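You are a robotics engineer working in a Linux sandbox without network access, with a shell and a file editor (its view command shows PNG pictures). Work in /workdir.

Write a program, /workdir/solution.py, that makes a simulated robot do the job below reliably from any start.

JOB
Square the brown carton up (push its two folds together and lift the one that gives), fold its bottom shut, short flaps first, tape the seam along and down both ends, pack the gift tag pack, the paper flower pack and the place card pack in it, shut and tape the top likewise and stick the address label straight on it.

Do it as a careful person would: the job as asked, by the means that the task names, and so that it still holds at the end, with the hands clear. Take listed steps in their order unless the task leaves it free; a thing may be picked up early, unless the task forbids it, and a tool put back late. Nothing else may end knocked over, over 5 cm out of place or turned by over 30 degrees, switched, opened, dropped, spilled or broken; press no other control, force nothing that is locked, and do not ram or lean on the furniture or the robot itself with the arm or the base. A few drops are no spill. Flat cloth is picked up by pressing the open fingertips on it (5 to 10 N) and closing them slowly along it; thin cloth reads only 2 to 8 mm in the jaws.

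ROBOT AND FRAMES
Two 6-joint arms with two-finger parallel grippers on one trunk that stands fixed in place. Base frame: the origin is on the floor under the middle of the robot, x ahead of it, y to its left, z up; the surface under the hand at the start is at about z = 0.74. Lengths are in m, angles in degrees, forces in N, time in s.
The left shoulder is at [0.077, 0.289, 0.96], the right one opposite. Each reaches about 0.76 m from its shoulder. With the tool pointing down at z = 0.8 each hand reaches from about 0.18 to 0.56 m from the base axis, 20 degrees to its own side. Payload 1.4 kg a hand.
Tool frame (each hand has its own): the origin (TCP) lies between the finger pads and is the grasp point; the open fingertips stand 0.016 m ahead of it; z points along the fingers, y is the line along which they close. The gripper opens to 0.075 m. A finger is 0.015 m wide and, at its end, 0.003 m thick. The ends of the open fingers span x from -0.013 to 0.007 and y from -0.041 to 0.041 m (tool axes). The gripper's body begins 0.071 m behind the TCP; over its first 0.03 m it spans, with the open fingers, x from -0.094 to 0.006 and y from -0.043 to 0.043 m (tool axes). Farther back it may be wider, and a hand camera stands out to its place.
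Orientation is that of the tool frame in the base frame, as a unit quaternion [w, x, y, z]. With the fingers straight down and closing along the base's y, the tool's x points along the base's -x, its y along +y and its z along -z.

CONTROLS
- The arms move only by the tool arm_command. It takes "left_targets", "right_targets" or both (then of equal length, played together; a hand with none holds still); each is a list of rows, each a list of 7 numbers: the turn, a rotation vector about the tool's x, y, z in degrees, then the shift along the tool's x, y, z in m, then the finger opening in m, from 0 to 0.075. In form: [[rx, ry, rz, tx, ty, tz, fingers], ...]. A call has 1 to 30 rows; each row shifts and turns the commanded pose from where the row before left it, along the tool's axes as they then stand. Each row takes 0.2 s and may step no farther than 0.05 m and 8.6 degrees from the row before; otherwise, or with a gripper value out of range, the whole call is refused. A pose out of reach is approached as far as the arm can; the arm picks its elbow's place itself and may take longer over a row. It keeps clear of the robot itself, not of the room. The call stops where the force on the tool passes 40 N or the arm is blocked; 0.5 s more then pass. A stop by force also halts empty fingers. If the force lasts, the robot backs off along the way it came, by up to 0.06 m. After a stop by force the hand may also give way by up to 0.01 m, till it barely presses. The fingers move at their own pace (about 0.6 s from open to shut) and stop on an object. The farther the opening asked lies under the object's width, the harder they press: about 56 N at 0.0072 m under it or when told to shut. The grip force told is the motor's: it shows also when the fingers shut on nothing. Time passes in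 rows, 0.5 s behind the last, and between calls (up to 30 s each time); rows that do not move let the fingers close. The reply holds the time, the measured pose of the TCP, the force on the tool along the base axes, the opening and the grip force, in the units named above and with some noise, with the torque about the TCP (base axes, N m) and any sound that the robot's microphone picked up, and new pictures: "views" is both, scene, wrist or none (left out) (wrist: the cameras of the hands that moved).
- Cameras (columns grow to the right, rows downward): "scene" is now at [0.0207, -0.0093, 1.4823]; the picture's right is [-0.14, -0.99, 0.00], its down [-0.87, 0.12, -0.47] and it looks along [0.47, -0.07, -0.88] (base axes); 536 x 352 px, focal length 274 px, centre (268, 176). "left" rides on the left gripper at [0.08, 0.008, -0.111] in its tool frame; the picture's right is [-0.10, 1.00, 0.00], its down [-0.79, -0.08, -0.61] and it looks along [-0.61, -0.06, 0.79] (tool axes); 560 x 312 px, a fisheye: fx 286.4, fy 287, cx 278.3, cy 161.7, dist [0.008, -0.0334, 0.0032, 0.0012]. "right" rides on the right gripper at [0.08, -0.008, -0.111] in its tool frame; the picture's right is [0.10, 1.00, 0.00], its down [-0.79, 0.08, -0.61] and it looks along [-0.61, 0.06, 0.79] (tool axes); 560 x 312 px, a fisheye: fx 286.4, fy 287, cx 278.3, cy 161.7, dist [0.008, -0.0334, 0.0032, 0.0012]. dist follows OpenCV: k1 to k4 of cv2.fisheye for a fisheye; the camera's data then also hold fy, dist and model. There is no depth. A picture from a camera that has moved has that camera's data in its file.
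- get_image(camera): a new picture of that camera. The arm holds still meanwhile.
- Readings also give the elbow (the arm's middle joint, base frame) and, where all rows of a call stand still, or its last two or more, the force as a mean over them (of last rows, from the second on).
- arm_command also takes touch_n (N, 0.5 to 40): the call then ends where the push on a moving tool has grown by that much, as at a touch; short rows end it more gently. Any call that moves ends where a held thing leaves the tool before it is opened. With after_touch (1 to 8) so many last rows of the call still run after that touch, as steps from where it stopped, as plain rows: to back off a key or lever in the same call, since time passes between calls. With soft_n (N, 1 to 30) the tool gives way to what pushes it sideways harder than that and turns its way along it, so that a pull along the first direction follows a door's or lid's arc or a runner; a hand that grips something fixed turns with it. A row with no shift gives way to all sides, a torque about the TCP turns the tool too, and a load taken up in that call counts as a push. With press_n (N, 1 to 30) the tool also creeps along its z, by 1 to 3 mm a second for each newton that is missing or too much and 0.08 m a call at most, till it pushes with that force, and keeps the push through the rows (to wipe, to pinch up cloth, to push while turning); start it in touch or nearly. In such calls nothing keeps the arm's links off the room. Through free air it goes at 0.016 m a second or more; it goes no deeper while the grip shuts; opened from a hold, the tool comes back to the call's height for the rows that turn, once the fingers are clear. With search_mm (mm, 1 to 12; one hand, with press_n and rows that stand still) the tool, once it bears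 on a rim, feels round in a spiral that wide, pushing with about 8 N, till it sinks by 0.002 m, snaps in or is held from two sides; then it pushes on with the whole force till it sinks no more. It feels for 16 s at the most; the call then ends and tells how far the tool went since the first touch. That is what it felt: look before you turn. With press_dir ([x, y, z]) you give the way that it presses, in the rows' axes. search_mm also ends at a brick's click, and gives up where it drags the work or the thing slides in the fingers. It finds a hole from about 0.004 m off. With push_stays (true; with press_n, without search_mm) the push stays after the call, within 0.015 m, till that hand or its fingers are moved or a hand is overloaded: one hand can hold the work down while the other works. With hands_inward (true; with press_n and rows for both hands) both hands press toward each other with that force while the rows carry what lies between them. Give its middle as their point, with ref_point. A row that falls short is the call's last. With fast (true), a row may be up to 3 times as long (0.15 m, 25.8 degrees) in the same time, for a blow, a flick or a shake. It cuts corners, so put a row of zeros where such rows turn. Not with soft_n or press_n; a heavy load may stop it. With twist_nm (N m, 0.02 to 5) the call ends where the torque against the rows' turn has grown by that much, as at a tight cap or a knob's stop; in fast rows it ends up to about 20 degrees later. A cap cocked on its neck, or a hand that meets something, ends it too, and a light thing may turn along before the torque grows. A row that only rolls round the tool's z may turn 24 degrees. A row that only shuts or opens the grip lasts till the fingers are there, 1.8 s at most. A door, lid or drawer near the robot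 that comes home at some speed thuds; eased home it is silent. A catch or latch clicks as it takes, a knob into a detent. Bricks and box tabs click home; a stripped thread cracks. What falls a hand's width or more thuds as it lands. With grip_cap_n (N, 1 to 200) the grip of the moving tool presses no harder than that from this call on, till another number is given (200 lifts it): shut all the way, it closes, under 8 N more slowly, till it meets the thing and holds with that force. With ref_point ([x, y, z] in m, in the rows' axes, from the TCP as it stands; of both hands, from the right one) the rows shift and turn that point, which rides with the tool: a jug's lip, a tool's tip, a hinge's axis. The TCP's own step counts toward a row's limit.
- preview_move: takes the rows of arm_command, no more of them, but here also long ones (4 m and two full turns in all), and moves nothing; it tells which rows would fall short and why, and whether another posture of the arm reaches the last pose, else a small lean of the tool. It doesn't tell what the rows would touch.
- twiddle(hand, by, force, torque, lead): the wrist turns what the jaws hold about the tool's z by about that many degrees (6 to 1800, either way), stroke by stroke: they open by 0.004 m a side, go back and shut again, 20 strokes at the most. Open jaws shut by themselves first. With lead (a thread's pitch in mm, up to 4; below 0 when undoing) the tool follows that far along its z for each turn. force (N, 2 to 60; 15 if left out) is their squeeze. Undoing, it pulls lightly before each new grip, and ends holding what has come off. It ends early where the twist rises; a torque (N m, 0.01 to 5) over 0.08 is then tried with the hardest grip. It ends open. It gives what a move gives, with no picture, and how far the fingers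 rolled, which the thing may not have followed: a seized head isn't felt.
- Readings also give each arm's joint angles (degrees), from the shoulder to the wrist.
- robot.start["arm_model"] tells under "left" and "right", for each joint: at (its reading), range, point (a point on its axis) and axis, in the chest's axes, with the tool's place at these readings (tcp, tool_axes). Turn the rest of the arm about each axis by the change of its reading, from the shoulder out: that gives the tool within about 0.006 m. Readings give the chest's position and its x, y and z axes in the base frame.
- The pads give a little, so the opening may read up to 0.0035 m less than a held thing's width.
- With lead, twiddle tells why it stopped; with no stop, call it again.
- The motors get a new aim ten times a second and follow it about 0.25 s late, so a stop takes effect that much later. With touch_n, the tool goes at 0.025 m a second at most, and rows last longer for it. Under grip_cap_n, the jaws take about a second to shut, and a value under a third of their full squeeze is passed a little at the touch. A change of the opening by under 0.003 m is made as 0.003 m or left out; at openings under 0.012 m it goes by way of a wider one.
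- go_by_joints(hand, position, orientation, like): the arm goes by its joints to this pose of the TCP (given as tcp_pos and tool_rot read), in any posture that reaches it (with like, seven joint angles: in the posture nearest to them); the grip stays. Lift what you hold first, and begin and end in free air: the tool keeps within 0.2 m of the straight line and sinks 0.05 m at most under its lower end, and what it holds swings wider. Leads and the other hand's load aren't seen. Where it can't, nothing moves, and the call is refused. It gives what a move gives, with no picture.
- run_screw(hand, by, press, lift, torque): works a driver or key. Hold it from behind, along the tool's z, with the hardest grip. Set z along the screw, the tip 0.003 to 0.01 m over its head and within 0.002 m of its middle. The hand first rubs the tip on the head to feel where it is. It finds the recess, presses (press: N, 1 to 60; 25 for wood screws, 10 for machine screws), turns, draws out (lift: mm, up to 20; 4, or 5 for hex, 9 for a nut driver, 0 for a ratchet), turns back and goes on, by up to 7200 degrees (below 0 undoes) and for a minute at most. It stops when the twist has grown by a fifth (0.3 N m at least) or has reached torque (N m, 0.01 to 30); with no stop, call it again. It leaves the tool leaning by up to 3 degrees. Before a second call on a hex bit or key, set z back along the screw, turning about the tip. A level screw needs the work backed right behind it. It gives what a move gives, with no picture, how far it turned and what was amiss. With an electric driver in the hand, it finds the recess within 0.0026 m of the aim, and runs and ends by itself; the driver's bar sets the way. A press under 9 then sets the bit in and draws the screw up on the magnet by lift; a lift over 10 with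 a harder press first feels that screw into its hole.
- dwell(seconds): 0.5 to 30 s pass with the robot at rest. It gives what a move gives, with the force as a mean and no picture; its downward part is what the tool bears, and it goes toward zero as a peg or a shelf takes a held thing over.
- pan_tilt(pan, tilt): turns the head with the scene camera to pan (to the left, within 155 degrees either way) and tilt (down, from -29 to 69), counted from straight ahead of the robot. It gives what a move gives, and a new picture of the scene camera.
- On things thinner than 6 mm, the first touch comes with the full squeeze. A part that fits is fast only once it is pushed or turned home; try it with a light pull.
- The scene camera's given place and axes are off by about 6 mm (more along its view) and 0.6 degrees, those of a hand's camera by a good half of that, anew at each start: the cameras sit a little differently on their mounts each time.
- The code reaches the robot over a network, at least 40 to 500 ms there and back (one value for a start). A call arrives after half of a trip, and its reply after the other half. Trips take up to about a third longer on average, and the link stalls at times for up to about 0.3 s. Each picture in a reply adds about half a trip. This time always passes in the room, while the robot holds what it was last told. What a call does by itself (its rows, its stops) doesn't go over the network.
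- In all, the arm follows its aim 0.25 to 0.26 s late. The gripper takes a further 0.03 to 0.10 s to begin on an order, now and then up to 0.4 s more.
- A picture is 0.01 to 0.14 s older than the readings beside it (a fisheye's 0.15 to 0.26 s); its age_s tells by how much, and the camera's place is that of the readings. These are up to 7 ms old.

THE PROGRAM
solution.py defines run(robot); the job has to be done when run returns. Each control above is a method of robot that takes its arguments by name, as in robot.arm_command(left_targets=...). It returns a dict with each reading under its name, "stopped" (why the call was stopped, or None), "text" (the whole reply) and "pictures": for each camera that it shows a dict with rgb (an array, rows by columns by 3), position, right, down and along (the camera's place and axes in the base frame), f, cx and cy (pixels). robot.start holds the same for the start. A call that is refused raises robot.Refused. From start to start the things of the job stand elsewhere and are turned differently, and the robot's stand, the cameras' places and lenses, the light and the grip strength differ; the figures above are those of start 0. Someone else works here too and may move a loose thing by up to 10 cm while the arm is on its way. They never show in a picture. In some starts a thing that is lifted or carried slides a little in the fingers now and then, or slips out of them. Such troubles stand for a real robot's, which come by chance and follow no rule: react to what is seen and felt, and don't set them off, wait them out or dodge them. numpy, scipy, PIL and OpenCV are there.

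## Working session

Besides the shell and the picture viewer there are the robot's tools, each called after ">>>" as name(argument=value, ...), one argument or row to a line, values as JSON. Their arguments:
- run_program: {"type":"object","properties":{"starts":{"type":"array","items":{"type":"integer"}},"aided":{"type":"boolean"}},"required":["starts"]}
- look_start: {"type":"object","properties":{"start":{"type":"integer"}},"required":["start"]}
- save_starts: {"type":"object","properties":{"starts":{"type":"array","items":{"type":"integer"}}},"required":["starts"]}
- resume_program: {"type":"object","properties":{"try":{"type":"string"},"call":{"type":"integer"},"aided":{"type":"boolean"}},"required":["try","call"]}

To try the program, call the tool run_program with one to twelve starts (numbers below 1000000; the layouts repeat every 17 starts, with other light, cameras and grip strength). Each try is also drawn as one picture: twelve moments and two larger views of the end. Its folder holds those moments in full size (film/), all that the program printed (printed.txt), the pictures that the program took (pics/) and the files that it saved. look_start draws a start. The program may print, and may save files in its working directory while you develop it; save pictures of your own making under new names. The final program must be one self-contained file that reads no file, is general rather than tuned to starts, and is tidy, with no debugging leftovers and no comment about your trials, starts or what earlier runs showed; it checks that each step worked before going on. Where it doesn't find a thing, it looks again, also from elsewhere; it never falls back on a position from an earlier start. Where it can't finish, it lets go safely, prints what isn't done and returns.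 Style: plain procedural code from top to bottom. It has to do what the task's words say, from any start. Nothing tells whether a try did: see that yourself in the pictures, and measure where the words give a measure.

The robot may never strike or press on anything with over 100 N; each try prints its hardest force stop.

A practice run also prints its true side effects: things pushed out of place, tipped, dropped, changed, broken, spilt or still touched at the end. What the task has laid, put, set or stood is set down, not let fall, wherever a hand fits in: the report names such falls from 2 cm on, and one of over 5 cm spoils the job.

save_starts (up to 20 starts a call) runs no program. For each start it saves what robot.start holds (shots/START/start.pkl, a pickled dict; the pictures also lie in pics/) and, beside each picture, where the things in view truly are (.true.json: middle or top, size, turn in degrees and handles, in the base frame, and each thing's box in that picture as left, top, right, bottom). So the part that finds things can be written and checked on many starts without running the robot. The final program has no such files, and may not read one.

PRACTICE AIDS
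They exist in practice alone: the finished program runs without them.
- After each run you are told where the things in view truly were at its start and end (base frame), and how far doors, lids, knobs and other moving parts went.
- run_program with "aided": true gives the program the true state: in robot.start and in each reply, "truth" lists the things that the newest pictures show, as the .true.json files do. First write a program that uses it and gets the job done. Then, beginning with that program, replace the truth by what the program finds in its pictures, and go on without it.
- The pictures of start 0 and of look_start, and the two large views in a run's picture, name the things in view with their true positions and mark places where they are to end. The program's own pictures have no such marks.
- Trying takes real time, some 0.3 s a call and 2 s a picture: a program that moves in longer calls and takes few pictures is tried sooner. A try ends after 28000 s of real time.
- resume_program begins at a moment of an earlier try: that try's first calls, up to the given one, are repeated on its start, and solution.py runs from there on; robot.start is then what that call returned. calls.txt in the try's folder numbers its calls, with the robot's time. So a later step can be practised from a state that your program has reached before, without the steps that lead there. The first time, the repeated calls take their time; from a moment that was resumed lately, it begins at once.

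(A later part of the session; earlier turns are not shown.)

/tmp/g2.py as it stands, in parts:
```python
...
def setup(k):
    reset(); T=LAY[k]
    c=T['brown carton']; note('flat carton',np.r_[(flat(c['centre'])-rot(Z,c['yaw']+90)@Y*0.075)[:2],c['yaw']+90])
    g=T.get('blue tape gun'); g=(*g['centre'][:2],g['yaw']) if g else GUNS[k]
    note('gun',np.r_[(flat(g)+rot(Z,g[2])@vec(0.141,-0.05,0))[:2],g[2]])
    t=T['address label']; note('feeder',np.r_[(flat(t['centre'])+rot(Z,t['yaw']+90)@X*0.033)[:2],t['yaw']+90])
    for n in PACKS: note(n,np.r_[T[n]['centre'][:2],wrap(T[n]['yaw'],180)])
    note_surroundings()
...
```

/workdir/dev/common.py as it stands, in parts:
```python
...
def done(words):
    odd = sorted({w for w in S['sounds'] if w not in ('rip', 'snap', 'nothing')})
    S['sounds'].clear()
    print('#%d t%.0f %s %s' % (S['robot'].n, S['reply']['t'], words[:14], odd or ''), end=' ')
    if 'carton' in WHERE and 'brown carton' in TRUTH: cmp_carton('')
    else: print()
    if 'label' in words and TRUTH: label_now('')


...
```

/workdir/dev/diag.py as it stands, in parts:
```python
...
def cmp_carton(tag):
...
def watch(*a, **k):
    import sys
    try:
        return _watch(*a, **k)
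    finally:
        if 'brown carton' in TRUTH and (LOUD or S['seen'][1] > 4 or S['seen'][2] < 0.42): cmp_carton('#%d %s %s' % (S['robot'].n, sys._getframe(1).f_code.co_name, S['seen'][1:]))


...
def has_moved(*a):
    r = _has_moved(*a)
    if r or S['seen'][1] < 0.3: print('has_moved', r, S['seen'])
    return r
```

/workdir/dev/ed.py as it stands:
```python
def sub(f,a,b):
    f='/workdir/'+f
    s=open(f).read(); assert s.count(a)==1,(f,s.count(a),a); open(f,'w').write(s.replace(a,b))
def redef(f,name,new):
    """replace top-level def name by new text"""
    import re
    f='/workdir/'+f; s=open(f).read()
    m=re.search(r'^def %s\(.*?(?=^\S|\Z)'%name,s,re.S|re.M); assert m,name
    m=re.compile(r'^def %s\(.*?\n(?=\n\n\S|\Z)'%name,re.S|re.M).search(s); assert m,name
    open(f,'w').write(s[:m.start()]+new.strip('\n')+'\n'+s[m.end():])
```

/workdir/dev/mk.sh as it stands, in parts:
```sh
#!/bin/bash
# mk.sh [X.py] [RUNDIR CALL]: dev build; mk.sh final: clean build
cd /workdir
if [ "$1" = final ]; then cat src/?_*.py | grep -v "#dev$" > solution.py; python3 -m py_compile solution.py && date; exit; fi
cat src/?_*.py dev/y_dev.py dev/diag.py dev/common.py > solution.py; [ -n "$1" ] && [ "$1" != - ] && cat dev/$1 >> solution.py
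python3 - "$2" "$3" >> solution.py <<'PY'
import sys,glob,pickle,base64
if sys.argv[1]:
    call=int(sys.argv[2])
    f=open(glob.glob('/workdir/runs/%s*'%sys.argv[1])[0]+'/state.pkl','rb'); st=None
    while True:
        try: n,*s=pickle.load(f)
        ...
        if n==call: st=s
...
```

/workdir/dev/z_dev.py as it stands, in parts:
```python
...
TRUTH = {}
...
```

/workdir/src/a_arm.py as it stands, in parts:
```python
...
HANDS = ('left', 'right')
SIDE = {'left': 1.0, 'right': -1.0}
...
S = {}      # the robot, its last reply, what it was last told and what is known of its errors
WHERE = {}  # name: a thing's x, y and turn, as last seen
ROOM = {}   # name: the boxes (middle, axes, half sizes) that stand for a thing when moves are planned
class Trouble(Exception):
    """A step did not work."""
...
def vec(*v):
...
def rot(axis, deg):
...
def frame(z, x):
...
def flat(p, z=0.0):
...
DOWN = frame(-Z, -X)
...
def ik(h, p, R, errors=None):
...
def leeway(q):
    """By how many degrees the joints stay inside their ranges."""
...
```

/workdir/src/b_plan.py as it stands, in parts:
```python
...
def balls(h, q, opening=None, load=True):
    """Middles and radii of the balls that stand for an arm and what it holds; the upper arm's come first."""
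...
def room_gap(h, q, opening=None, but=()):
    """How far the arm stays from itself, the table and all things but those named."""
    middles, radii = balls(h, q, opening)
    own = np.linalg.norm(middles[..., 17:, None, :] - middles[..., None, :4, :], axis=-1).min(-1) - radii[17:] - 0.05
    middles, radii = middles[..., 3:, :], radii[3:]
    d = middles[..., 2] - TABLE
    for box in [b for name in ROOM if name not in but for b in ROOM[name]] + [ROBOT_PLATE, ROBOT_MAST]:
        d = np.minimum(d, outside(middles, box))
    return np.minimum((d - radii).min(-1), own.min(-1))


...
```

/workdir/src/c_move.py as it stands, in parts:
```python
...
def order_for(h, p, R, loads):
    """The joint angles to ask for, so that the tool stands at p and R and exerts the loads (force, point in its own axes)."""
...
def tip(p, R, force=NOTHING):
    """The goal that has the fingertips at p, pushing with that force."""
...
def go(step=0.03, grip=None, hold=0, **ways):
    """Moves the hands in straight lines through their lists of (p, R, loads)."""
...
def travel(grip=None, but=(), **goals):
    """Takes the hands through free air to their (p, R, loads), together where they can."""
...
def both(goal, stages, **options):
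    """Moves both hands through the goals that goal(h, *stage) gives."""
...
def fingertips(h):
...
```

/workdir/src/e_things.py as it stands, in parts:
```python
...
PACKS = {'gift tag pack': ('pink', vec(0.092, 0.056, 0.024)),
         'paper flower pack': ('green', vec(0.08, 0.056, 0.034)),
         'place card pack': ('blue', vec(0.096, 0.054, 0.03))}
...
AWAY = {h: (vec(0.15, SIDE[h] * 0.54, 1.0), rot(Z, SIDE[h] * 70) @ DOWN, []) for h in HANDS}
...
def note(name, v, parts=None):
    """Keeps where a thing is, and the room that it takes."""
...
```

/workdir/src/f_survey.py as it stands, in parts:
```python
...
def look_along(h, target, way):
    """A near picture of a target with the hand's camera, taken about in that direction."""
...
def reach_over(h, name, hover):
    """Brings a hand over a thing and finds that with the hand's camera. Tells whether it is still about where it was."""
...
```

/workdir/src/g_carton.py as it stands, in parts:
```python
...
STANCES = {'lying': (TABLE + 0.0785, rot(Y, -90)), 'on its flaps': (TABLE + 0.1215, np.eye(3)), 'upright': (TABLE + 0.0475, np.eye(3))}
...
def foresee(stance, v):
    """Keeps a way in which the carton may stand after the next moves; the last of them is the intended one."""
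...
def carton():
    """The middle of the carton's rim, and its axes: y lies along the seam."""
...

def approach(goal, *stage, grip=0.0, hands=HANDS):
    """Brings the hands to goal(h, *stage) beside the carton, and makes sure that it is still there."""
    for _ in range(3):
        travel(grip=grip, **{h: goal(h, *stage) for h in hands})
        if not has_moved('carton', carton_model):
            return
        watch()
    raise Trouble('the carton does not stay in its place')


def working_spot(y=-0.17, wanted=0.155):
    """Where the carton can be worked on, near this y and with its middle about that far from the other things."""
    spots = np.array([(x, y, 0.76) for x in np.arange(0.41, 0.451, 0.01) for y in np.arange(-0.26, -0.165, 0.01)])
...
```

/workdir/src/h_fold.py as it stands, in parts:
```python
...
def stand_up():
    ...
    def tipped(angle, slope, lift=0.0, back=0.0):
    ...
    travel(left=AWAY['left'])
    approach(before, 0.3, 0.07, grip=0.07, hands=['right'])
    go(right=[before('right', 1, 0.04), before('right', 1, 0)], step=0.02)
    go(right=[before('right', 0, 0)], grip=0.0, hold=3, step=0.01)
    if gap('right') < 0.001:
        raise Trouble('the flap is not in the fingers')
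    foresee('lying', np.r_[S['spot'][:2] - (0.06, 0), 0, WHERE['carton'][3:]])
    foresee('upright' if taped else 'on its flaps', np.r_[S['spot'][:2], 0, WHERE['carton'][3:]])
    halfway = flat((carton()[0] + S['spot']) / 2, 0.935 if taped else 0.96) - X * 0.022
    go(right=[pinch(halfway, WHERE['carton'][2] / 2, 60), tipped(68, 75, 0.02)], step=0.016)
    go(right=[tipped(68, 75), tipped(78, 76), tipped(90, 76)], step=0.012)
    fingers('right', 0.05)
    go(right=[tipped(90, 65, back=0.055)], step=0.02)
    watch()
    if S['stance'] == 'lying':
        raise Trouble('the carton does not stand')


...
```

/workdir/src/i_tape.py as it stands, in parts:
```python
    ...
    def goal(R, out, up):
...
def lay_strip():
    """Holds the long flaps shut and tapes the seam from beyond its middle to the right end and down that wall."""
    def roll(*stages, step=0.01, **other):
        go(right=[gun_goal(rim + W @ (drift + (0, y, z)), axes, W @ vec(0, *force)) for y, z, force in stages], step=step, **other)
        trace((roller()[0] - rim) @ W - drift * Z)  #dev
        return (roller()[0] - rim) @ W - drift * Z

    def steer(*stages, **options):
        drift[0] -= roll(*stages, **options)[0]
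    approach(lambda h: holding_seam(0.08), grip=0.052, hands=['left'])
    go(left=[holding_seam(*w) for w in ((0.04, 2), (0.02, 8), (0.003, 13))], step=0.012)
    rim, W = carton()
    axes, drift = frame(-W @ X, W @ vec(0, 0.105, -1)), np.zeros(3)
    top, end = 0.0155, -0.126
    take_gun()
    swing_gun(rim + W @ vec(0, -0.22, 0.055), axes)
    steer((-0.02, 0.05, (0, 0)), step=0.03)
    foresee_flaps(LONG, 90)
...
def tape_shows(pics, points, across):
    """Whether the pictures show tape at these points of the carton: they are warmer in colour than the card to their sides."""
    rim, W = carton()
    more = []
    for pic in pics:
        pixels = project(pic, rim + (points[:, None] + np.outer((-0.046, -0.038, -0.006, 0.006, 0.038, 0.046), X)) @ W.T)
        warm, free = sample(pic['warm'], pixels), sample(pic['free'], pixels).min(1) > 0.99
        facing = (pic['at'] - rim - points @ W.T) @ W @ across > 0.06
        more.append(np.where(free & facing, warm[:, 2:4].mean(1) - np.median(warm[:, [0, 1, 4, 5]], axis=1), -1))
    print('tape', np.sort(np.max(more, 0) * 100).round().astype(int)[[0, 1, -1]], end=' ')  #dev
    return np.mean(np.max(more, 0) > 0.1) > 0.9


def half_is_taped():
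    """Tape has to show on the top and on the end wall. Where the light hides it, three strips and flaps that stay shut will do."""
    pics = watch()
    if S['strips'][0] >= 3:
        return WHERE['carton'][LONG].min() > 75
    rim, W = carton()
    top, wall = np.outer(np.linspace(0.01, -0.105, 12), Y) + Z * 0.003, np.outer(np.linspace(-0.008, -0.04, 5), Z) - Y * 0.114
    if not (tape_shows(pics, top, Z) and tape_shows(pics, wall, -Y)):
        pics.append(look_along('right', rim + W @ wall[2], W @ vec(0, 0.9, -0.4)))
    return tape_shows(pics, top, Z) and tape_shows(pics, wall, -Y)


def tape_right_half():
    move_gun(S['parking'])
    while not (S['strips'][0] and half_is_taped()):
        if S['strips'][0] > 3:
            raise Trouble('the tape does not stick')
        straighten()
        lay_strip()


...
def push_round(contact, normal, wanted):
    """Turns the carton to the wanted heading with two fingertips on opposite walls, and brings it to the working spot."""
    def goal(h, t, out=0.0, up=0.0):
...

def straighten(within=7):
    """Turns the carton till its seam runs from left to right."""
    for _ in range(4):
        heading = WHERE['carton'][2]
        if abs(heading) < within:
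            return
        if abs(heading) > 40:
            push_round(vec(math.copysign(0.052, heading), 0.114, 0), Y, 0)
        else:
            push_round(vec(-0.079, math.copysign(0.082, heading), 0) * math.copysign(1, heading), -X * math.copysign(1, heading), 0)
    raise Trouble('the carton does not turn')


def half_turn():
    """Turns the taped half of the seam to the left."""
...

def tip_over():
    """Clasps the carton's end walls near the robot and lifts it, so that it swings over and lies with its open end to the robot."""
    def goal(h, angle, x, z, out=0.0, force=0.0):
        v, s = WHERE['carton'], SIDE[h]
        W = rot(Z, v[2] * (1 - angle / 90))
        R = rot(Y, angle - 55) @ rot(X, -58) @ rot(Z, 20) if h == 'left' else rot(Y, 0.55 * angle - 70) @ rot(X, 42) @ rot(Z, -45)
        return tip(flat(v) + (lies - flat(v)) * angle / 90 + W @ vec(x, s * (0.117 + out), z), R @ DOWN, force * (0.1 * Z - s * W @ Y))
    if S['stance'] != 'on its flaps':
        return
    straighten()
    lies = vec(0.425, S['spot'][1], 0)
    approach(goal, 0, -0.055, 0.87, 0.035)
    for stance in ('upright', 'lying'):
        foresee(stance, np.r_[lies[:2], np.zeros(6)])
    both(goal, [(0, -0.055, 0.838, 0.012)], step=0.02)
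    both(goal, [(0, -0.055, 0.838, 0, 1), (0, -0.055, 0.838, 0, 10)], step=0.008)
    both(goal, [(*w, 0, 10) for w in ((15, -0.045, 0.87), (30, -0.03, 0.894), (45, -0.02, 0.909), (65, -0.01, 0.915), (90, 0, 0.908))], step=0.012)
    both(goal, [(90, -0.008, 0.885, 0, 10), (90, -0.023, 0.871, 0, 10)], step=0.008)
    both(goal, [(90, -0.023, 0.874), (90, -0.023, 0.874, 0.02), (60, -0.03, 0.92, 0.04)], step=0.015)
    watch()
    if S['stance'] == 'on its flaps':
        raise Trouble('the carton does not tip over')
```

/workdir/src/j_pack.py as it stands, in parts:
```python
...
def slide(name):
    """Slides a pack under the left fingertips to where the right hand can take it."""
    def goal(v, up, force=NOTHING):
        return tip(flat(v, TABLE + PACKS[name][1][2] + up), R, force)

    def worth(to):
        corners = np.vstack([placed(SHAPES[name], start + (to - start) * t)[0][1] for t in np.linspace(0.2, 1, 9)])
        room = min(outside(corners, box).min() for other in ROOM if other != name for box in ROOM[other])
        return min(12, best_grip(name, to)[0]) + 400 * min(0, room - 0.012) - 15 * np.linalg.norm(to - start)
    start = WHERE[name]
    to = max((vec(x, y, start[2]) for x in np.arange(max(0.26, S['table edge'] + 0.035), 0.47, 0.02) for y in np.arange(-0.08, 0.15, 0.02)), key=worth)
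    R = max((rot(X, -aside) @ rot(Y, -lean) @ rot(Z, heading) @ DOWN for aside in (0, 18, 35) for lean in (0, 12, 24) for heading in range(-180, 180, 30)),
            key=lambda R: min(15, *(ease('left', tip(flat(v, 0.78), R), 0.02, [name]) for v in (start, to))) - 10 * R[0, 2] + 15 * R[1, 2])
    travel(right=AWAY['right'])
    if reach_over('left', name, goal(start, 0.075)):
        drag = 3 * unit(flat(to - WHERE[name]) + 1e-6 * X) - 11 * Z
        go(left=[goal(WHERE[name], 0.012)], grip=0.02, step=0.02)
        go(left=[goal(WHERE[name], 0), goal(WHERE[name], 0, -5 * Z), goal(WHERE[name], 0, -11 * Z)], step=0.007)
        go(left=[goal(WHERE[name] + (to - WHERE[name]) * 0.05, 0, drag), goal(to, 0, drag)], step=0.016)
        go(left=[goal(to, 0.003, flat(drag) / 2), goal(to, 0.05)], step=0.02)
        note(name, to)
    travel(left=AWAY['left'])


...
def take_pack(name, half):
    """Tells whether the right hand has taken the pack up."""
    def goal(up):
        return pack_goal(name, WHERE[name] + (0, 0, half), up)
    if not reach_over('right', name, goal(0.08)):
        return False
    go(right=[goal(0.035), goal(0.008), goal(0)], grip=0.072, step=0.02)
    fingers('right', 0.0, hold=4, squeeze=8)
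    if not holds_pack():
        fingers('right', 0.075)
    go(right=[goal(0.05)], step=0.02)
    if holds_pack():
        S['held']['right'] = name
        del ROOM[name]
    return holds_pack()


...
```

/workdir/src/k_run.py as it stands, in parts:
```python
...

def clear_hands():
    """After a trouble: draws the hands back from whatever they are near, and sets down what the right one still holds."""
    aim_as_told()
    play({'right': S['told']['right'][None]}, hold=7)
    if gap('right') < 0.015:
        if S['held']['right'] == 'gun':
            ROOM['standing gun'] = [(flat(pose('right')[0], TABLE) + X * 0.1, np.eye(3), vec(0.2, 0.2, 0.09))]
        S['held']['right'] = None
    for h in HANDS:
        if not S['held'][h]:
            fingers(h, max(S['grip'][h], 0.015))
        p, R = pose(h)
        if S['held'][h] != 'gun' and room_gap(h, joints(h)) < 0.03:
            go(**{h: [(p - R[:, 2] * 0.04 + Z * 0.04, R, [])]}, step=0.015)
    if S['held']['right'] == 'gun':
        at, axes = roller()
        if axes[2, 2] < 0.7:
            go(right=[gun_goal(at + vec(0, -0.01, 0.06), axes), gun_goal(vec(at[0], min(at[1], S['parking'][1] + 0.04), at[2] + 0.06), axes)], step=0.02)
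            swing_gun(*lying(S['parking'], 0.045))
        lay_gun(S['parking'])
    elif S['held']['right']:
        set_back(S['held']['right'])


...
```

```bash
cd /workdir && cat > /tmp/e3.py <<'E'
exec(open('/workdir/dev/ed.py').read())
sub('src/b_plan.py','''    """How far the arm stays from itself, the table and all things but those named."""
    middles, radii = balls(h, q, opening)
    own = np.linalg.norm(middles[..., 17:, None, :] - middles[..., None, :4, :], axis=-1).min(-1) - radii[17:] - 0.05
''','''    """How far the arm stays from itself, from the line above its shoulder, the table and all things but those named."""
    middles, radii = balls(h, q, opening)
    own = np.linalg.norm(middles[..., 17:, None, :] - middles[..., None, :4, :], axis=-1).min(-1) - radii[17:] - 0.05
    own = np.minimum(own, np.linalg.norm(middles[..., 17:, :2] - middles[..., :1, :2], axis=-1) - 0.08)
''')
redef('src/f_survey.py','approach','''def approach(goal, *stage, grip=0.0, hands=HANDS):
    """Brings the hands to goal(h, *stage) beside the carton, and makes sure that it is still there."""
    confirmed = False
    for _ in range(4):
        before = WHERE['carton']
        travel(grip=grip, **{h: goal(h, *stage) for h in hands})
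        if confirmed or not has_moved('carton', carton_model):
            return
        watch()
        confirmed = np.linalg.norm(WHERE['carton'][:2] - before[:2]) < 0.008
    raise Trouble('the carton does not stay in its place')
''')
sub('src/h_fold.py','''    travel(left=AWAY['left'])
    approach(before''','''    if not 0.385 < WHERE['carton'][0] < 0.5:
        slide_to_spot()
    travel(left=AWAY['left'])
    approach(before''')
sub('src/h_fold.py','''    halfway = flat((carton()[0] + S['spot']) / 2, 0.935 if taped else 0.96) - X * 0.022
    go(right=[pinch(halfway, WHERE['carton'][2] / 2, 60), tipped(68, 75, 0.02)], step=0.016)
''','''    aloft = flat(WHERE['carton'], 0.94 if taped else 0.978) - X * 0.02
    go(right=[pinch(aloft, WHERE['carton'][2], 62), tipped(68, 75, 0.028)], step=0.016)
''')
redef('src/i_tape.py','tip_over','''def clasp(h, part, angle, x, z, out=0.0, force=0.0):
    """A hand's goal with its fingertips on an end wall, that part of the way to the working spot. The hand rolls with the angle."""
    v, s = WHERE['carton'], SIDE[h]
    W = rot(Z, v[2] * (1 - part))
    R = rot(Y, angle - 55) @ rot(X, -58) @ rot(Z, 20) if h == 'left' else rot(Y, 0.55 * angle - 70) @ rot(X, 42) @ rot(Z, -45)
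    return tip(flat(v) + (S['spot'] - flat(v)) * part + W @ vec(x, s * (0.117 + out), z), R @ DOWN, force * (0.03 * Z - s * W @ Y))


def slide_to_spot():
    """Slides the carton to the working spot between the fingertips."""
    z = STANCES[S['stance']][0] + 0.015
    approach(clasp, 0, 45, 0, z + 0.05, 0.035)
    foresee(S['stance'], np.r_[S['spot'][:2], 0, WHERE['carton'][3:]])
    both(clasp, [(0, 45, 0, z, 0.012)], step=0.02)
    both(clasp, [(0, 45, 0, z, 0, 1), (0, 45, 0, z, 0, 8), (1, 45, 0, z, 0, 8)], step=0.01)
    both(clasp, [(1, 45, 0, z), (1, 45, 0, z, 0.02), (1, 45, 0, z + 0.05, 0.04)], step=0.015)
    watch()


def tip_over():
    """Clasps the carton's end walls near the robot and lifts it, so that it swings over and lies with its open end to the robot."""
    if S['stance'] != 'on its flaps':
        return
    straighten()
    S['spot'] = flat((0.425, working_spot(-0.21, 0.2)[1]))
    approach(clasp, 0, 0, -0.046, 0.87, 0.035)
    for stance in ('upright', 'lying'):
        foresee(stance, np.r_[S['spot'][:2], np.zeros(6)])
    both(clasp, [(0, 0, -0.046, 0.84, 0.012)], step=0.02)
    both(clasp, [(0, 0, -0.046, 0.84, 0, 1), (0, 0, -0.046, 0.84, 0, 16)], step=0.008)
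    both(clasp, [(*w, 0, 16) for w in ((0.1, 15, -0.038, 0.872), (0.3, 30, -0.025, 0.893), (0.6, 45, -0.012, 0.905), (0.9, 60, 0, 0.906),
                                       (1, 80, -0.004, 0.886), (1, 90, -0.014, 0.862))], step=0.012)
    both(clasp, [(1, 90, -0.014, 0.866), (1, 90, -0.014, 0.868, 0.02), (1, 60, -0.03, 0.92, 0.04)], step=0.015)
    watch()
    if S['stance'] == 'on its flaps':
        raise Trouble('the carton does not tip over')
''')
redef('src/i_tape.py','straighten','''def straighten(within=7):
    """Turns the carton till its seam runs from left to right, and keeps it near the working spot."""
    for _ in range(5):
        heading = WHERE['carton'][2]
        if abs(heading) < 25 and np.linalg.norm(WHERE['carton'][:2] - S['spot'][:2]) > 0.045:
            slide_to_spot()
        elif abs(heading) < within:
            return
        elif abs(heading) > 40:
            push_round(vec(math.copysign(0.052, heading), 0.114, 0), Y, 0)
        else:
            push_round(vec(-0.079, math.copysign(0.082, heading), 0) * math.copysign(1, heading), -X * math.copysign(1, heading), 0)
    raise Trouble('the carton does not turn')
''')
sub('src/j_pack.py','''    if not reach_over('right', name, goal(0.08)):''','''    travel(left=AWAY['left'])
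    if not reach_over('right', name, goal(0.08)):''')
sub('src/k_run.py','''                clear_hands()
                if 'carton' in WHERE:
''','''                clear_hands()
                if 'carton' in WHERE:
                    travel(**AWAY)
''')
E
python3 /tmp/e3.py && cat > /tmp/g3.py <<'E'
exec(open('/tmp/g2.py').read().split("if __name__")[0])
setup(0); del ROOM['flat carton']
for n in PACKS: del ROOM[n]
note('gun',vec(0.56,-0.52,35))
S['spot']=vec(0.425,-0.2,0)
for stance in ('lying','on its flaps','upright'):
    S['stance']=stance; z=STANCES[stance][0]+0.015
    for y in (-0.3,-0.2,-0.08):
        row=[]
        for x in (0.32,0.35,0.38,0.48,0.52):
            WHERE['carton']=np.r_[x,y,0,0,np.zeros(4)]
            q={h:ik(h,*clasp(h,0,45,0,z)[:2]) for h in HANDS}
            row.append('%3d/%3d|%3d/%3d'%(*(leeway(q[h]) for h in HANDS),*(1000*room_gap(h,q[h],0) for h in HANDS)))
        print(stance[:5],y,'  '.join(row))
def pinch(hinge, heading, slope, back=0.0):
    F = rot(Z, heading) @ rot(Y, slope)
    z = F @ rot(Z, -10) @ X
    return hinge - F[:, 0] * (0.052 + back), frame(z, np.cross(-F[:, 2], z)), []
for y in (-0.3,-0.2,-0.08):
    print(y,[[round(leeway(ik('right',*g[:2]))) for g in (pinch(vec(x-0.045,y,0.894),0,35),pinch(vec(x-0.02,y,0.978),0,62),pinch(vec(x-0.02,y,0.94),0,62))] for x in (0.385,0.42,0.46,0.5)])
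for sp in ((0.425,-0.17),(0.425,-0.26)):
  for c in ((0.42,-0.17),(0.45,-0.26)):
    S['spot']=flat(sp); WHERE['carton']=np.r_[c,0,0,np.zeros(4)]
    print([[round(leeway(order_for(h,*clasp(h,*w,0,16)))) for h in HANDS] for w in ((0,0,-0.046,0.84),(0.1, 15, -0.038, 0.872), (0.3, 30, -0.025, 0.893), (0.6, 45, -0.012, 0.905), (0.9, 60, 0, 0.906),(1, 80, -0.004, 0.886), (1, 90, -0.014, 0.862))])
E
python3 /tmp/g3.py
```

```text
Traceback (most recent call last):
  File "/tmp/e3.py", line 10, in <module>
    redef('src/f_survey.py','approach','''def approach(goal, *stage, grip=0.0, hands=HANDS):
    ~~~~~^^^^^^^^^^^^^^^^^^^^^^^^^^^^^^^^^^^^^^^^^^^^^^^^^^^^^^^^^^^^^^^^^^^^^^^^^^^^^^^^^^^
  File "<string>", line 8, in redef
AssertionError: approach
python3.13: can't open file '/tmp/g3.py': [Errno 2] No such file or directory
```

```bash
cd /workdir && python3 - <<'E'
s=open('/tmp/e3.py').read()
a=s.index("sub('src/b_plan.py'"); b=s.index("redef('src/f_survey.py'")
s=s[:a]+s[b:].replace("src/f_survey.py","src/g_carton.py")
open('/tmp/e3.py','w').write(s)
E
python3 /tmp/e3.py; cat > /tmp/g3.py <<'E'
exec(open('/tmp/g2.py').read().split("if __name__")[0])
setup(0); del ROOM['flat carton']
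for n in PACKS: del ROOM[n]
note('gun',vec(0.56,-0.52,35))
S['spot']=vec(0.425,-0.2,0)
for stance in ('lying','on its flaps','upright'):
    S['stance']=stance; z=STANCES[stance][0]+0.015
    for y in (-0.3,-0.2,-0.08):
        row=[]
        for x in (0.32,0.35,0.38,0.48,0.52):
            WHERE['carton']=np.r_[x,y,0,0,np.zeros(4)]
            q={h:ik(h,*clasp(h,0,45,0,z)[:2]) for h in HANDS}
            row.append('%3d/%3d|%3d/%3d'%(*(leeway(q[h]) for h in HANDS),*(1000*room_gap(h,q[h],0) for h in HANDS)))
        print(stance[:5],y,'  '.join(row))
def pinch(hinge, heading, slope, back=0.0):
    F = rot(Z, heading) @ rot(Y, slope)
    z = F @ rot(Z, -10) @ X
    return hinge - F[:, 0] * (0.052 + back), frame(z, np.cross(-F[:, 2], z)), []
for y in (-0.3,-0.2,-0.08):
    print(y,[[round(leeway(ik('right',*g[:2]))) for g in (pinch(vec(x-0.045,y,0.894),0,35),pinch(vec(x-0.02,y,0.978),0,62),pinch(vec(x-0.02,y,0.94),0,62))] for x in (0.385,0.42,0.46,0.5)])
for sp in ((0.425,-0.17),(0.425,-0.26)):
  for c in ((0.42,-0.17),(0.45,-0.26)):
    S['spot']=flat(sp); WHERE['carton']=np.r_[c,0,0,np.zeros(4)]
    print([[round(leeway(order_for(h,*clasp(h,*w,0,16)))) for h in HANDS] for w in ((0,0,-0.046,0.84),(0.1, 15, -0.038, 0.872), (0.3, 30, -0.025, 0.893), (0.6, 45, -0.012, 0.905), (0.9, 60, 0, 0.906),(1, 80, -0.004, 0.886), (1, 90, -0.014, 0.862))])
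E
python3 /tmp/g3.py
```

```text
lying -0.3  38/ 28| 46/ 30   40/ 27| 75/ 48   42/ 26| 87/ 55   37/ 25| 87/ 43   10/ 25| 61/ 49
lying -0.2  45/ 25| 46/ -2   43/ 25| 75/ 27   42/ 26| 54/ 57   37/ 28| 19/ 65   36/ 29| 19/ 72
lying -0.08  33/ 10| 46/ -2   32/ 17| 69/ 27   31/ 23| 44/ 57   30/ 37| 16/ 88   29/ 37| 13/ 88
on it -0.3  38/ 21| 65/ 39   40/ 24| 90/ 55   42/ 26|117/ 77   36/ 25| 96/ 84    6/ 25| 66/ 91
on it -0.2  45/ 25| 65/ 14   43/ 25| 90/ 36   42/ 26| 82/ 63   37/ 28| 61/105   36/ 29| 61/107
on it -0.08  33/ 14| 65/ 14   32/ 20| 90/ 36   31/ 26| 75/ 63   30/ 37| 57/131   29/ 37| 56/131
uprig -0.3  38/ 28| 44/ 30   40/ 27| 56/ 31   42/ 26| 56/ 24   37/ 25| 56/ 14   10/ 25| 53/ 18
uprig -0.2  45/ 25| 44/ -2   43/ 25| 56/ 27   42/ 26| 45/ 52   37/ 28| -5/ 39   36/ 29| -5/ 52
uprig -0.08  33/  9| 44/ -2   32/ 16| 56/ 27   31/ 23| 29/ 57   30/ 37|-13/ 57   29/ 37|-16/ 57
-0.3 [[5, 28, 37], [8, 31, 40], [14, 33, 39], [20, 33, 38]]
-0.2 [[22, 22, 31], [24, 24, 33], [27, 26, 34], [33, 26, 34]]
-0.08 [[29, 12, 21], [31, 13, 22], [33, 12, 22], [36, 10, 20]]
[[19, 6], [43, 11], [41, 15], [35, 20], [29, 23], [21, 27], [17, 29]]
[[29, 3], [48, 9], [46, 14], [37, 19], [29, 23], [21, 27], [17, 29]]
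[[19, 6], [43, 10], [44, 14], [40, 18], [35, 23], [27, 14], [22, 14]]
[[29, 3], [49, 9], [49, 14], [42, 19], [35, 21], [27, 14], [22, 14]]
```

```bash
cd /workdir && cat > /tmp/e4.py <<'E'
exec(open('/workdir/dev/ed.py').read())
sub('src/i_tape.py','''    print('tape', np.sort(np.max(more, 0) * 100).round().astype(int)[[0, 1, -1]], end=' ')  #dev
''','''    if np.sort(np.max(more, 0))[0] < 0.18: print('tape', np.sort(np.max(more, 0) * 100).round().astype(int)[[0, 1, -1]], end=' ')  #dev
''')
sub('src/i_tape.py','''    if not (tape_shows(pics, top, Z) and tape_shows(pics, wall, -Y)):
        pics.append(look_along('right', rim + W @ wall[2], W @ vec(0, 0.9, -0.4)))
    return''','''    if tape_shows(pics, top, Z) and tape_shows(pics, wall, -Y):
        return True
    pics.append(look_along('right', rim + W @ wall[2], W @ vec(0, 0.9, -0.4)))
    return''')
sub('dev/common.py',"""    print('#%d t%.0f %s %s' % (S['robot'].n, S['reply']['t'], words[:14], odd or ''), end=' ')
    if 'carton' in WHERE and 'brown carton' in TRUTH: cmp_carton('')
    else: print()
""","""    print('#%d %s' % (S['robot'].n, words[:4]), *odd, end=' ')
    if 'carton' in WHERE and 'brown carton' in TRUTH and words[:4] in ('squa', 'stan', 'tipp'): cmp_carton('')
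    elif words[:4] in ('pack', 'fold'): print()
""") if False else None
import re
for f in ('dev/common.py','dev/diag.py'):
    s=open('/workdir/'+f).read()
    a="""    print('#%d t%.0f %s %s' % (S['robot'].n, S['reply']['t'], words[:14], odd or ''), end=' ')
    if 'carton' in WHERE and 'brown carton' in TRUTH: cmp_carton('')
    else: print()
"""
    if a in s:
        open('/workdir/'+f,'w').write(s.replace(a,"""    print('#%d %s' % (S['robot'].n, words[:4]), *odd, end=' ')
    if 'carton' in WHERE and 'brown carton' in TRUTH and words[:4] in ('squa', 'stan', 'tipp'): cmp_carton('')
    elif words[:4] in ('pack', 'fold'): print()
""")); print(f)
E
python3 /tmp/e4.py; dev/mk.sh -
```

```text
dev/common.py
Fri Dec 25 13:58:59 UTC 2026
```

>>> run_program(
  starts=[8,20,23,15],
  aided=true,
)

```text
start 8: the program ran to its end; ended at 767 s after 401 calls; force stops 0; side effects: none; picture: runs/082_start8/film.png
truly, at the start (base frame, m): brown carton middle [0.303, -0.14, 0.742], turned -86.0 degrees; gift tag pack middle [0.221, 0.04, 0.752], turned -95.0 degrees; brown carton inside top [0.263, -0.142, 0.818], turned -86.0 degrees; paper flower pack middle [0.212, 0.163, 0.757], turned -102.0 degrees; place card pack middle [0.328, 0.085, 0.755], turned 113.0 degrees; address label middle [0.483, 0.095, 0.815], turned -79.0 degrees; label feeder middle [0.516, 0.102, 0.777], turned -79.0 degrees; brown carton left wall middle [0.3, -0.104, 0.748], turned to 2.0 degrees (shut 90.0, open 0.0); brown carton front bottom flap middle [0.219, -0.145, 0.742], turned to 0.0 degrees (shut 90.0, open 0.0); brown carton back wall middle [0.312, -0.289, 0.751], turned to 178.0 degrees (shut 90.0, open 0.0); brown carton left bottom flap middle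 [0.221, -0.11, 0.748], turned to 0.0 degrees (shut 90.0, open 0.0); brown carton back bottom flap middle [0.228, -0.294, 0.751], turned to 0.0 degrees (shut 90.0, open 0.0); brown carton front top flap middle [0.386, -0.134, 0.742], turned to 0.0 degrees (shut 90.0, open 0.0); brown carton left top flap middle [0.38, -0.099, 0.748], turned to 0.0 degrees (shut 90.0, open 0.0); brown carton back top flap middle [0.396, -0.284, 0.751], turned to 0.0 degrees (shut 90.0, open 0.0); blue tape gun middle [0.364, -0.493, 0.769], turned -4.0 degrees
truly, at the end (base frame, m): brown carton middle [0.332, -0.208, 0.787], turned 91.0 degrees; gift tag pack middle [0.221, 0.04, 0.752], turned -95.0 degrees; brown carton inside top [0.409, -0.207, 0.748], turned 91.0 degrees; paper flower pack middle [0.212, 0.163, 0.757], turned -102.0 degrees; place card pack middle [0.328, 0.085, 0.755], turned 113.0 degrees; address label middle [0.483, 0.095, 0.815], turned -79.0 degrees; brown carton left top flap middle [0.412, -0.331, 0.864], turned to -24.5 degrees (shut 90.0, open 0.0); blue tape gun middle [0.417, -0.547, 0.769], turned 37.0 degrees; brown carton front top flap middle [0.327, -0.208, 0.871], turned to -7.8 degrees (shut 90.0, open 0.0); brown carton left wall middle [0.411, -0.315, 0.787], turned to 87.4 degrees (shut 90.0, open 0.0); brown carton left bottom flap middle [0.408, -0.277, 0.746], turned to 89.9 degrees (shut 90.0, open 0.0)
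truly, parts that move: brown carton left wall turns from 90 (shut) to 0 (open) degrees: 2 at the start, 2 to 134.4 on the way, 87.4 at the end; brown carton front bottom flap turns from 90 (shut) to 0 (open) degrees: 0 at the start, -25.1 to 90.3 on the way, 90.2 at the end; brown carton back wall turns from 90 (shut) to 0 (open) degrees: 178 at the start, 45.6 to 178 on the way, 92.6 at the end; brown carton left bottom flap turns from 90 (shut) to 0 (open) degrees: 0 at the start, 0 to 153.2 on the way, 89.9 at the end; brown carton back bottom flap turns from 90 (shut) to 0 (open) degrees: 0 at the start, -28.1 to 90.3 on the way, 90 at the end; brown carton front top flap turns from 90 (shut) to 0 (open) degrees: 0 at the start, -20.8 to 3 on the way, -7.8 at the end; brown carton left top flap turns from 90 (shut) to 0 (open) degrees: 0 at the start, -49.3 to 1.5 on the way, -24.5 at the end; brown carton back top flap turns from 90 (shut) to 0 (open) degrees: 0 at the start, -28.5 to 20.5 on the way, -11.2 at the end
#43 find #43 find #55 layi #75 easi #89 squa  [ 0 -6] -2 sh1 [ 40 -17   1]
#102 stan  [ 2 -7] -1 sh-4 [ 43 -17   0]
depth 0.053 height 0.003 #130 fold 
#160 tapi #178 push_round (10, 0.59) [ 1 -7] -1 sh-3 [ 45 -17  69]
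#187 turn tape [-4 -2 23] tape [ 0  0 52] tape [-2 -1 38] tape [-2  1 55] #292 tapi #311 tipp  [0 3] -1 sh-3 [ 37 -20  -6]
#333 stan  [ 1 -7] -1 sh-3 [ 41 -21   0]
has_moved False ('carton', 0.22, 0.26)
#349 spread_short_flaps (8, 0.49) [ 0 -7] -0 sh-3 [ 41 -21   1]
#349 spre   #354 ['take_pack:1695', 'pack:1767'] right hand out of reach, approached as far as the arm can: row 2 (row 2: the arm would meet the robot's body; short by 0.012 m and 0.0 degrees)
Trouble in packing the gift tag pack: a move is out of reach
   at #354 t666 [('pack', 1767), ('take_pack', 1695)]
  #368 ['take_pack:1695', 'pack:1767'] right hand out of reach, approached as far as the arm can: row 2 (row 2: the arm would meet the robot's body; short by 0.006 m and 0.0 degrees)
Trouble in packing the gift tag pack: a move is out of reach
   at #368 t695 [('pack', 1767), ('take_pack', 1695)]
  #382 ['take_pack:1695', 'pack:1767'] right hand out of reach, approached as far as the arm can: row 2 (row 2: the arm would meet the robot's body; short by 0.007 m and 0.0 degrees)
Trouble in packing the gift tag pack: a move is out of reach
   at #382 t725 [('pack', 1767), ('take_pack', 1695)]
  #396 ['take_pack:1695', 'pack:1767'] right hand out of reach, approached as far as the arm can: row 2 (row 2: the arm would meet the robot's body; short by 0.007 m and 0.0 degrees)
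Trouble in packing the gift tag pack: a move is out of reach
   at #396 t755 [('pack', 1767), ('take_pack', 1695)]
#401 taki Not done: packing the gift tag pack; packing the paper flower pack; packing the place card pack; looking the packed carton over; folding the top shut; taping one half of the top; turning the carton round for the top; taping the other half of the top; sticking the label on; putting the tape gun back.

start 20: the program ran to its end; ended at 900 s after 471 calls; force stops 0; side effects: none; picture: runs/082_start20/film.png
truly, at the start (base frame, m): brown carton middle [0.323, -0.203, 0.742], turned -59.0 degrees; gift tag pack middle [0.259, 0.058, 0.752], turned -83.0 degrees; brown carton inside top [0.289, -0.223, 0.818], turned -59.0 degrees; paper flower pack middle [0.283, 0.206, 0.757], turned 104.0 degrees; place card pack middle [0.387, 0.127, 0.755], turned -81.0 degrees; address label middle [0.498, 0.131, 0.815], turned -94.0 degrees; brown carton left wall middle [0.305, -0.173, 0.748], turned to 2.0 degrees (shut 90.0, open 0.0); brown carton left top flap middle [0.374, -0.132, 0.748], turned to 0.0 degrees (shut 90.0, open 0.0); brown carton front top flap middle [0.395, -0.16, 0.742], turned to 0.0 degrees (shut 90.0, open 0.0); brown carton left bottom flap middle [0.236, -0.213, 0.748], turned to 0.0 degrees (shut 90.0, open 0.0); brown carton front bottom flap middle [0.251, -0.246, 0.742], turned to 0.0 degrees (shut 90.0, open 0.0); brown carton back wall middle [0.399, -0.332, 0.751], turned to 178.0 degrees (shut 90.0, open 0.0); brown carton back top flap middle [0.471, -0.289, 0.751], turned to 0.0 degrees (shut 90.0, open 0.0); brown carton back bottom flap middle [0.327, -0.375, 0.751], turned to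 0.0 degrees (shut 90.0, open 0.0); label feeder middle [0.531, 0.129, 0.777], turned -94.0 degrees; carton leaflet middle [0.729, -0.212, 0.873], turned -90.0 degrees
truly, at the end (base frame, m): brown carton middle [0.502, -0.162, 0.787], turned -86.0 degrees; brown carton inside top [0.425, -0.167, 0.748], turned -86.0 degrees; address label middle [0.388, -0.175, 0.835], turned -174.0 degrees; blue tape gun middle [0.493, -0.541, 0.769], turned 10.0 degrees; brown carton right wall middle [0.433, -0.282, 0.787], turned to 87.5 degrees (shut 90.0, open 0.0); brown carton right top flap middle [0.429, -0.244, 0.829], turned to 90.0 degrees (shut 90.0, open 0.0)
truly, parts that move: brown carton left wall turns from 90 (shut) to 0 (open) degrees: 2 at the start, 2 to 135 on the way, 87.5 at the end; brown carton left top flap turns from 90 (shut) to 0 (open) degrees: 0 at the start, -47.7 to 152.3 on the way, 90.7 at the end; brown carton front top flap turns from 90 (shut) to 0 (open) degrees: 0 at the start, -25.2 to 90.3 on the way, 90.3 at the end; brown carton left bottom flap turns from 90 (shut) to 0 (open) degrees: 0 at the start, 0 to 152 on the way, 89.7 at the end; brown carton front bottom flap turns from 90 (shut) to 0 (open) degrees: 0 at the start, -22.3 to 90.4 on the way, 90.2 at the end; brown carton back wall turns from 90 (shut) to 0 (open) degrees: 178 at the start, 45 to 178 on the way, 92.5 at the end; brown carton back top flap turns from 90 (shut) to 0 (open) degrees: 0 at the start, -31.2 to 90.3 on the way, 90.2 at the end; brown carton back bottom flap turns from 90 (shut) to 0 (open) degrees: 0 at the start, -31.6 to 90.4 on the way, 90 at the end
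#41 find #41 find #53 layi #73 easi #87 squa  [4 1] 0 sh2 [ 39 -22   8]
  #95 ['fingers:362', 'stand_up:1198'] right hand out of reach, approached as far as the arm can: row 1 (row 1: the arm can't take that pose from this posture; short by 0.0 m and 3.0 degree
#101 stan  [5 0] 0 sh0 [ 42 -17   1]
depth 0.052 height 0.001 #129 fold 
#159 tapi #186 turn #216 tapi #235 tipp  [2 3] 0 sh-2 [ 42 -21  -1]
#248 stan  [4 2] 0 sh-2 [ 42 -21   0]
#264 spre set 2 seen [40. -4.] -91 (0.89, np.float64(0.49)) [38, -5, 19] 90.0 0 #277 pack 
set 1 seen [-29.  -1.] -90 (0.93, np.float64(0.7)) [-31, -4, 24] -90.0 0 #299 pack 
set 2 seen [-22.  -1.] 0 (0.65, np.float64(0.83)) [-27, -4, 56] 180.0 0 #321 pack 
#325 look depth 0.051 height 0.001 #345 fold 
#375 tapi #393 turn #423 tapi label 0.00 label 0.89 #455 stic #455  [-41.  -3.   2.] -174.0 0 [0.835, 0.835] carton -86.0 []
#467 putt #471 taki The job is done.

start 23: the program ran to its end; ended at 455 s after 215 calls; force stops 0; side effects: none; picture: runs/082_start23/film.png
truly, at the start (base frame, m): brown carton middle [0.433, -0.206, 0.742], turned -85.0 degrees; gift tag pack middle [0.306, -0.029, 0.752], turned -80.0 degrees; brown carton inside top [0.394, -0.209, 0.818], turned -85.0 degrees; paper flower pack middle [0.355, 0.135, 0.757], turned 76.0 degrees; place card pack middle [0.464, 0.098, 0.755], turned 61.0 degrees; address label middle [0.577, 0.051, 0.815], turned -83.0 degrees; brown carton front bottom flap middle [0.35, -0.214, 0.742], turned to 0.0 degrees (shut 90.0, open 0.0); brown carton left bottom flap middle [0.35, -0.178, 0.748], turned to 0.0 degrees (shut 90.0, open 0.0); brown carton back bottom flap middle [0.364, -0.363, 0.751], turned to 0.0 degrees (shut 90.0, open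 0.0); brown carton left wall middle [0.43, -0.171, 0.748], turned to 2.0 degrees (shut 90.0, open 0.0); brown carton back wall middle [0.447, -0.355, 0.751], turned to 178.0 degrees (shut 90.0, open 0.0); brown carton left top flap middle [0.51, -0.163, 0.748], turned to 0.0 degrees (shut 90.0, open 0.0); brown carton front top flap middle [0.517, -0.198, 0.742], turned to 0.0 degrees (shut 90.0, open 0.0); brown carton back top flap middle [0.531, -0.347, 0.751], turned to 0.0 degrees (shut 90.0, open 0.0); blue tape gun middle [0.504, -0.569, 0.769], turned 4.0 degrees
truly, at the end (base frame, m): brown carton middle [0.468, -0.236, 0.861], turned -54.0 degrees; gift tag pack middle [0.306, -0.029, 0.752], turned -80.0 degrees; brown carton inside top [0.53, -0.19, 0.901], turned -54.0 degrees; paper flower pack middle [0.355, 0.135, 0.757], turned 76.0 degrees; place card pack middle [0.464, 0.098, 0.755], turned 61.0 degrees; address label middle [0.577, 0.051, 0.815], turned -83.0 degrees; blue tape gun middle [0.412, -0.616, 0.769], turned 29.0 degrees
truly, parts that move: brown carton front bottom flap turns from 90 (shut) to 0 (open) degrees: 0 at the start, -16.2 to 79.1 on the way, 45.3 at the end; brown carton left bottom flap turns from 90 (shut) to 0 (open) degrees: 0 at the start, 0 to 152.1 on the way, 90.4 at the end; brown carton back bottom flap turns from 90 (shut) to 0 (open) degrees: 0 at the start, -37.9 to 15.4 on the way, -17.8 at the end; brown carton left wall turns from 90 (shut) to 0 (open) degrees: 2 at the start, 2 to 135 on the way, 87.4 at the end; brown carton back wall turns from 90 (shut) to 0 (open) degrees: 178 at the start, 45 to 178 on the way, 92.6 at the end; brown carton left top flap turns from 90 (shut) to 0 (open) degrees: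 0 at the start, 0 to 0.2 on the way, 0.2 at the end; brown carton front top flap turns from 90 (shut) to 0 (open) degrees: 0 at the start, -3.1 to 4 on the way, 0.6 at the end; brown carton back top flap turns from 90 (shut) to 0 (open) degrees: 0 at the start, -2 to 5.4 on the way, -0.4 at the end
#41 find #41 find #44 gun err [14 17] 8.2 [0.64 0.23] [ 0.662 -0.592 12.213]
#56 layi #68 easi #82 squa  [ 7 -4] 1 sh2 [ 45 -25   5]
#95 stan  [ 9 -6] 0 sh2 [ 44 -20  -1]
depth 0.053 height 0.007 #129 fold_long_flaps (12, 0.46) [ 5 -4] 2 sh-3 [ 45 -18  27]
Trouble in folding the bottom shut: a long flap does not fold
   at #129 t262 [('fold_shut', 1293), ('fold_long_flaps', 1279)]
has_moved True ('carton', 0.33, 0.39)
#149 approach (8, 0.48) [7 3] -1 sh-1 [ 45 -16  10]
has_moved True ('carton', 0.5, 0.6)
has_moved True ('carton', 0.27, 0.41)
#171 approach (12, 0.43) [ 6 -2] 1 sh-3 [ 52 -18  39]
  #172 ['approach:1017', 'push_round:1557'] left hand out of reach, approached as far as the arm can: row 9 (row 9: the arm would meet the other arm; short by 0.008 m and 1.0 degrees)
Trouble in folding the bottom shut: a move is out of reach
   at #172 t354 [('fold_shut', 1289), ('straighten', 1587), ('push_round', 1557), ('approach', 1017)]
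#182 insist (4, 0.41) [6 0] 1 sh-2 [ 51 -18  39]
has_moved True ('carton', 0.15, 0.22)
  #186 ['watch:978', 'watch:1980'] left hand out of reach, approached as far as the arm can: row 1 (row 1: the arm would meet the other arm; short by 0.046 m and 3.0 degrees) | the righ
#186 approach (0.15, 0.22) [6 5] -2 sh-3 [ 53 -16  49]
Trouble in folding the bottom shut: a move is out of reach
   at #186 t391 [('fold_shut', 1289), ('straighten', 1587), ('push_round', 1557), ('approach', 1020)]
#209 push_round (20, 0.5) [6 1] 0 sh-3 [ 54 -19  36]
  #210 ['approach:1017', 'push_round:1557'] right hand out of reach, approached as far as the arm can: row 9 (row 9: the arm would meet the other arm; short by 0.011 m and 1.0 degrees)
Trouble in folding the bottom shut: a move is out of reach
   at #210 t443 [('fold_shut', 1289), ('straighten', 1587), ('push_round', 1557), ('approach', 1017)]
#215 taki Not done: folding the bottom shut; taping one half of the bottom; turning the carton round for the bottom; taping the other half of the bottom; tipping the carton over; standing it on its bottom; spreading the top flaps; packing the gift tag pack; packing the paper flower pack; packing the place card pack; looking the packed carton over; folding the top shut; taping one half of the top; turning the carton round for the top; taping the other half of the top; sticking the label on; putting the tape gun back.

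start 15: the program ran to its end; ended at 499 s after 203 calls; force stops 0; side effects: none; picture: runs/082_start15/film.png
truly, at the start (base frame, m): brown carton middle [0.317, -0.05, 0.742], turned -90.0 degrees; gift tag pack middle [0.215, 0.121, 0.752], turned 43.0 degrees; brown carton inside top [0.277, -0.05, 0.818], turned -90.0 degrees; paper flower pack middle [0.201, 0.261, 0.757], turned -1.0 degrees; place card pack middle [0.339, 0.147, 0.755], turned 9.0 degrees; address label middle [0.444, 0.2, 0.815], turned -90.0 degrees; brown carton left wall middle [0.317, -0.015, 0.748], turned to 2.0 degrees (shut 90.0, open 0.0); brown carton left top flap middle [0.397, -0.015, 0.748], turned to 0.0 degrees (shut 90.0, open 0.0); brown carton front top flap middle [0.401, -0.05, 0.742], turned to 0.0 degrees (shut 90.0, open 0.0); brown carton left bottom flap middle [0.237, -0.015, 0.748], turned to 0.0 degrees (shut 90.0, open 0.0); brown carton front bottom flap middle [0.233, -0.05, 0.742], turned to 0.0 degrees (shut 90.0, open 0.0); brown carton back wall middle [0.317, -0.2, 0.751], turned to 178.0 degrees (shut 90.0, open 0.0); brown carton back top flap middle [0.401, -0.2, 0.751], turned to 0.0 degrees (shut 90.0, open 0.0); brown carton back bottom flap middle [0.233, -0.2, 0.751], turned to 0.0 degrees (shut 90.0, open 0.0); label feeder middle [0.477, 0.2, 0.777], turned -90.0 degrees; carton leaflet middle [0.677, -0.1, 0.873], turned -90.0 degrees
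truly, at the end (base frame, m): brown carton middle [0.344, -0.183, 0.859], turned -43.0 degrees; gift tag pack middle [0.215, 0.121, 0.752], turned 43.0 degrees; brown carton inside top [0.396, -0.128, 0.9], turned -43.0 degrees; paper flower pack middle [0.201, 0.261, 0.757], turned -1.0 degrees; place card pack middle [0.339, 0.147, 0.755], turned 9.0 degrees; address label middle [0.444, 0.2, 0.815], turned -90.0 degrees; blue tape gun middle [0.409, -0.538, 0.769], turned 36.0 degrees; brown carton front bottom flap middle [0.335, -0.194, 0.94], turned to -18.0 degrees (shut 90.0, open 0.0)
truly, parts that move: brown carton left wall turns from 90 (shut) to 0 (open) degrees: 2 at the start, 2 to 135 on the way, 43 at the end; brown carton left top flap turns from 90 (shut) to 0 (open) degrees: 0 at the start, -0.2 to 0 on the way, -0.2 at the end; brown carton front top flap turns from 90 (shut) to 0 (open) degrees: 0 at the start, -37.3 to 3.1 on the way, -18.8 at the end; brown carton left bottom flap turns from 90 (shut) to 0 (open) degrees: 0 at the start, 0 to 18 on the way, 7.3 at the end; brown carton front bottom flap turns from 90 (shut) to 0 (open) degrees: 0 at the start, -36.3 to 0.2 on the way, -18 at the end; brown carton back wall turns from 90 (shut) to 0 (open) degrees: 178 at the start, 45 to 178 on the way, 137 at the end; brown carton back top flap turns from 90 (shut) to 0 (open) degrees: 0 at the start, 0 to 1.2 on the way, 1.2 at the end; brown carton back bottom flap turns from 90 (shut) to 0 (open) degrees: 0 at the start, -32.7 to 15.9 on the way, -13.6 at the end
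#42 find #42 find #54 layi #74 easi #88 squa  [3 0] -0 sh2 [41 -8 -1]
#101 stan  [  2 -10] 1 sh-8 [ 43 -17   1]
depth 0.039 #133 fold_short_flaps (16, 0.17) [  0 -52] -7 sh-47 [ 44 -22  40]
Trouble in folding the bottom shut: the carton does not look as it should
   at #133 t271 [('fold_shut', 1292), ('fold_short_flaps', 1256), ('watch', 1980), ('watch', 997)]
#155 insist (28, 0.17) [  0 -52] -7 sh-47 [ 44 -22  40]
Trouble in folding the bottom shut: the carton does not look as it should
   at #155 t334 [('watch', 1980), ('watch', 997)]
#177 insist (40, 0.15) [  0 -52] -7 sh-47 [ 44 -22  40]
Trouble in folding the bottom shut: the carton does not look as it should
   at #177 t409 [('watch', 1980), ('watch', 997)]
#199 insist (52, 0.17) [  0 -52] -7 sh-47 [ 44 -22  40]
Trouble in folding the bottom shut: the carton does not look as it should
   at #199 t491 [('watch', 1980), ('watch', 997)]
#203 taki Not done: folding the bottom shut; taping one half of the bottom; turning the carton round for the bottom; taping the other half of the bottom; tipping the carton over; standing it on its bottom; spreading the top flaps; packing the gift tag pack; packing the paper flower pack; packing the place card pack; looking the packed carton over; folding the top shut; taping one half of the top; turning the carton round for the top; taping the other half of the top; sticking the label on; putting the tape gun back.
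```

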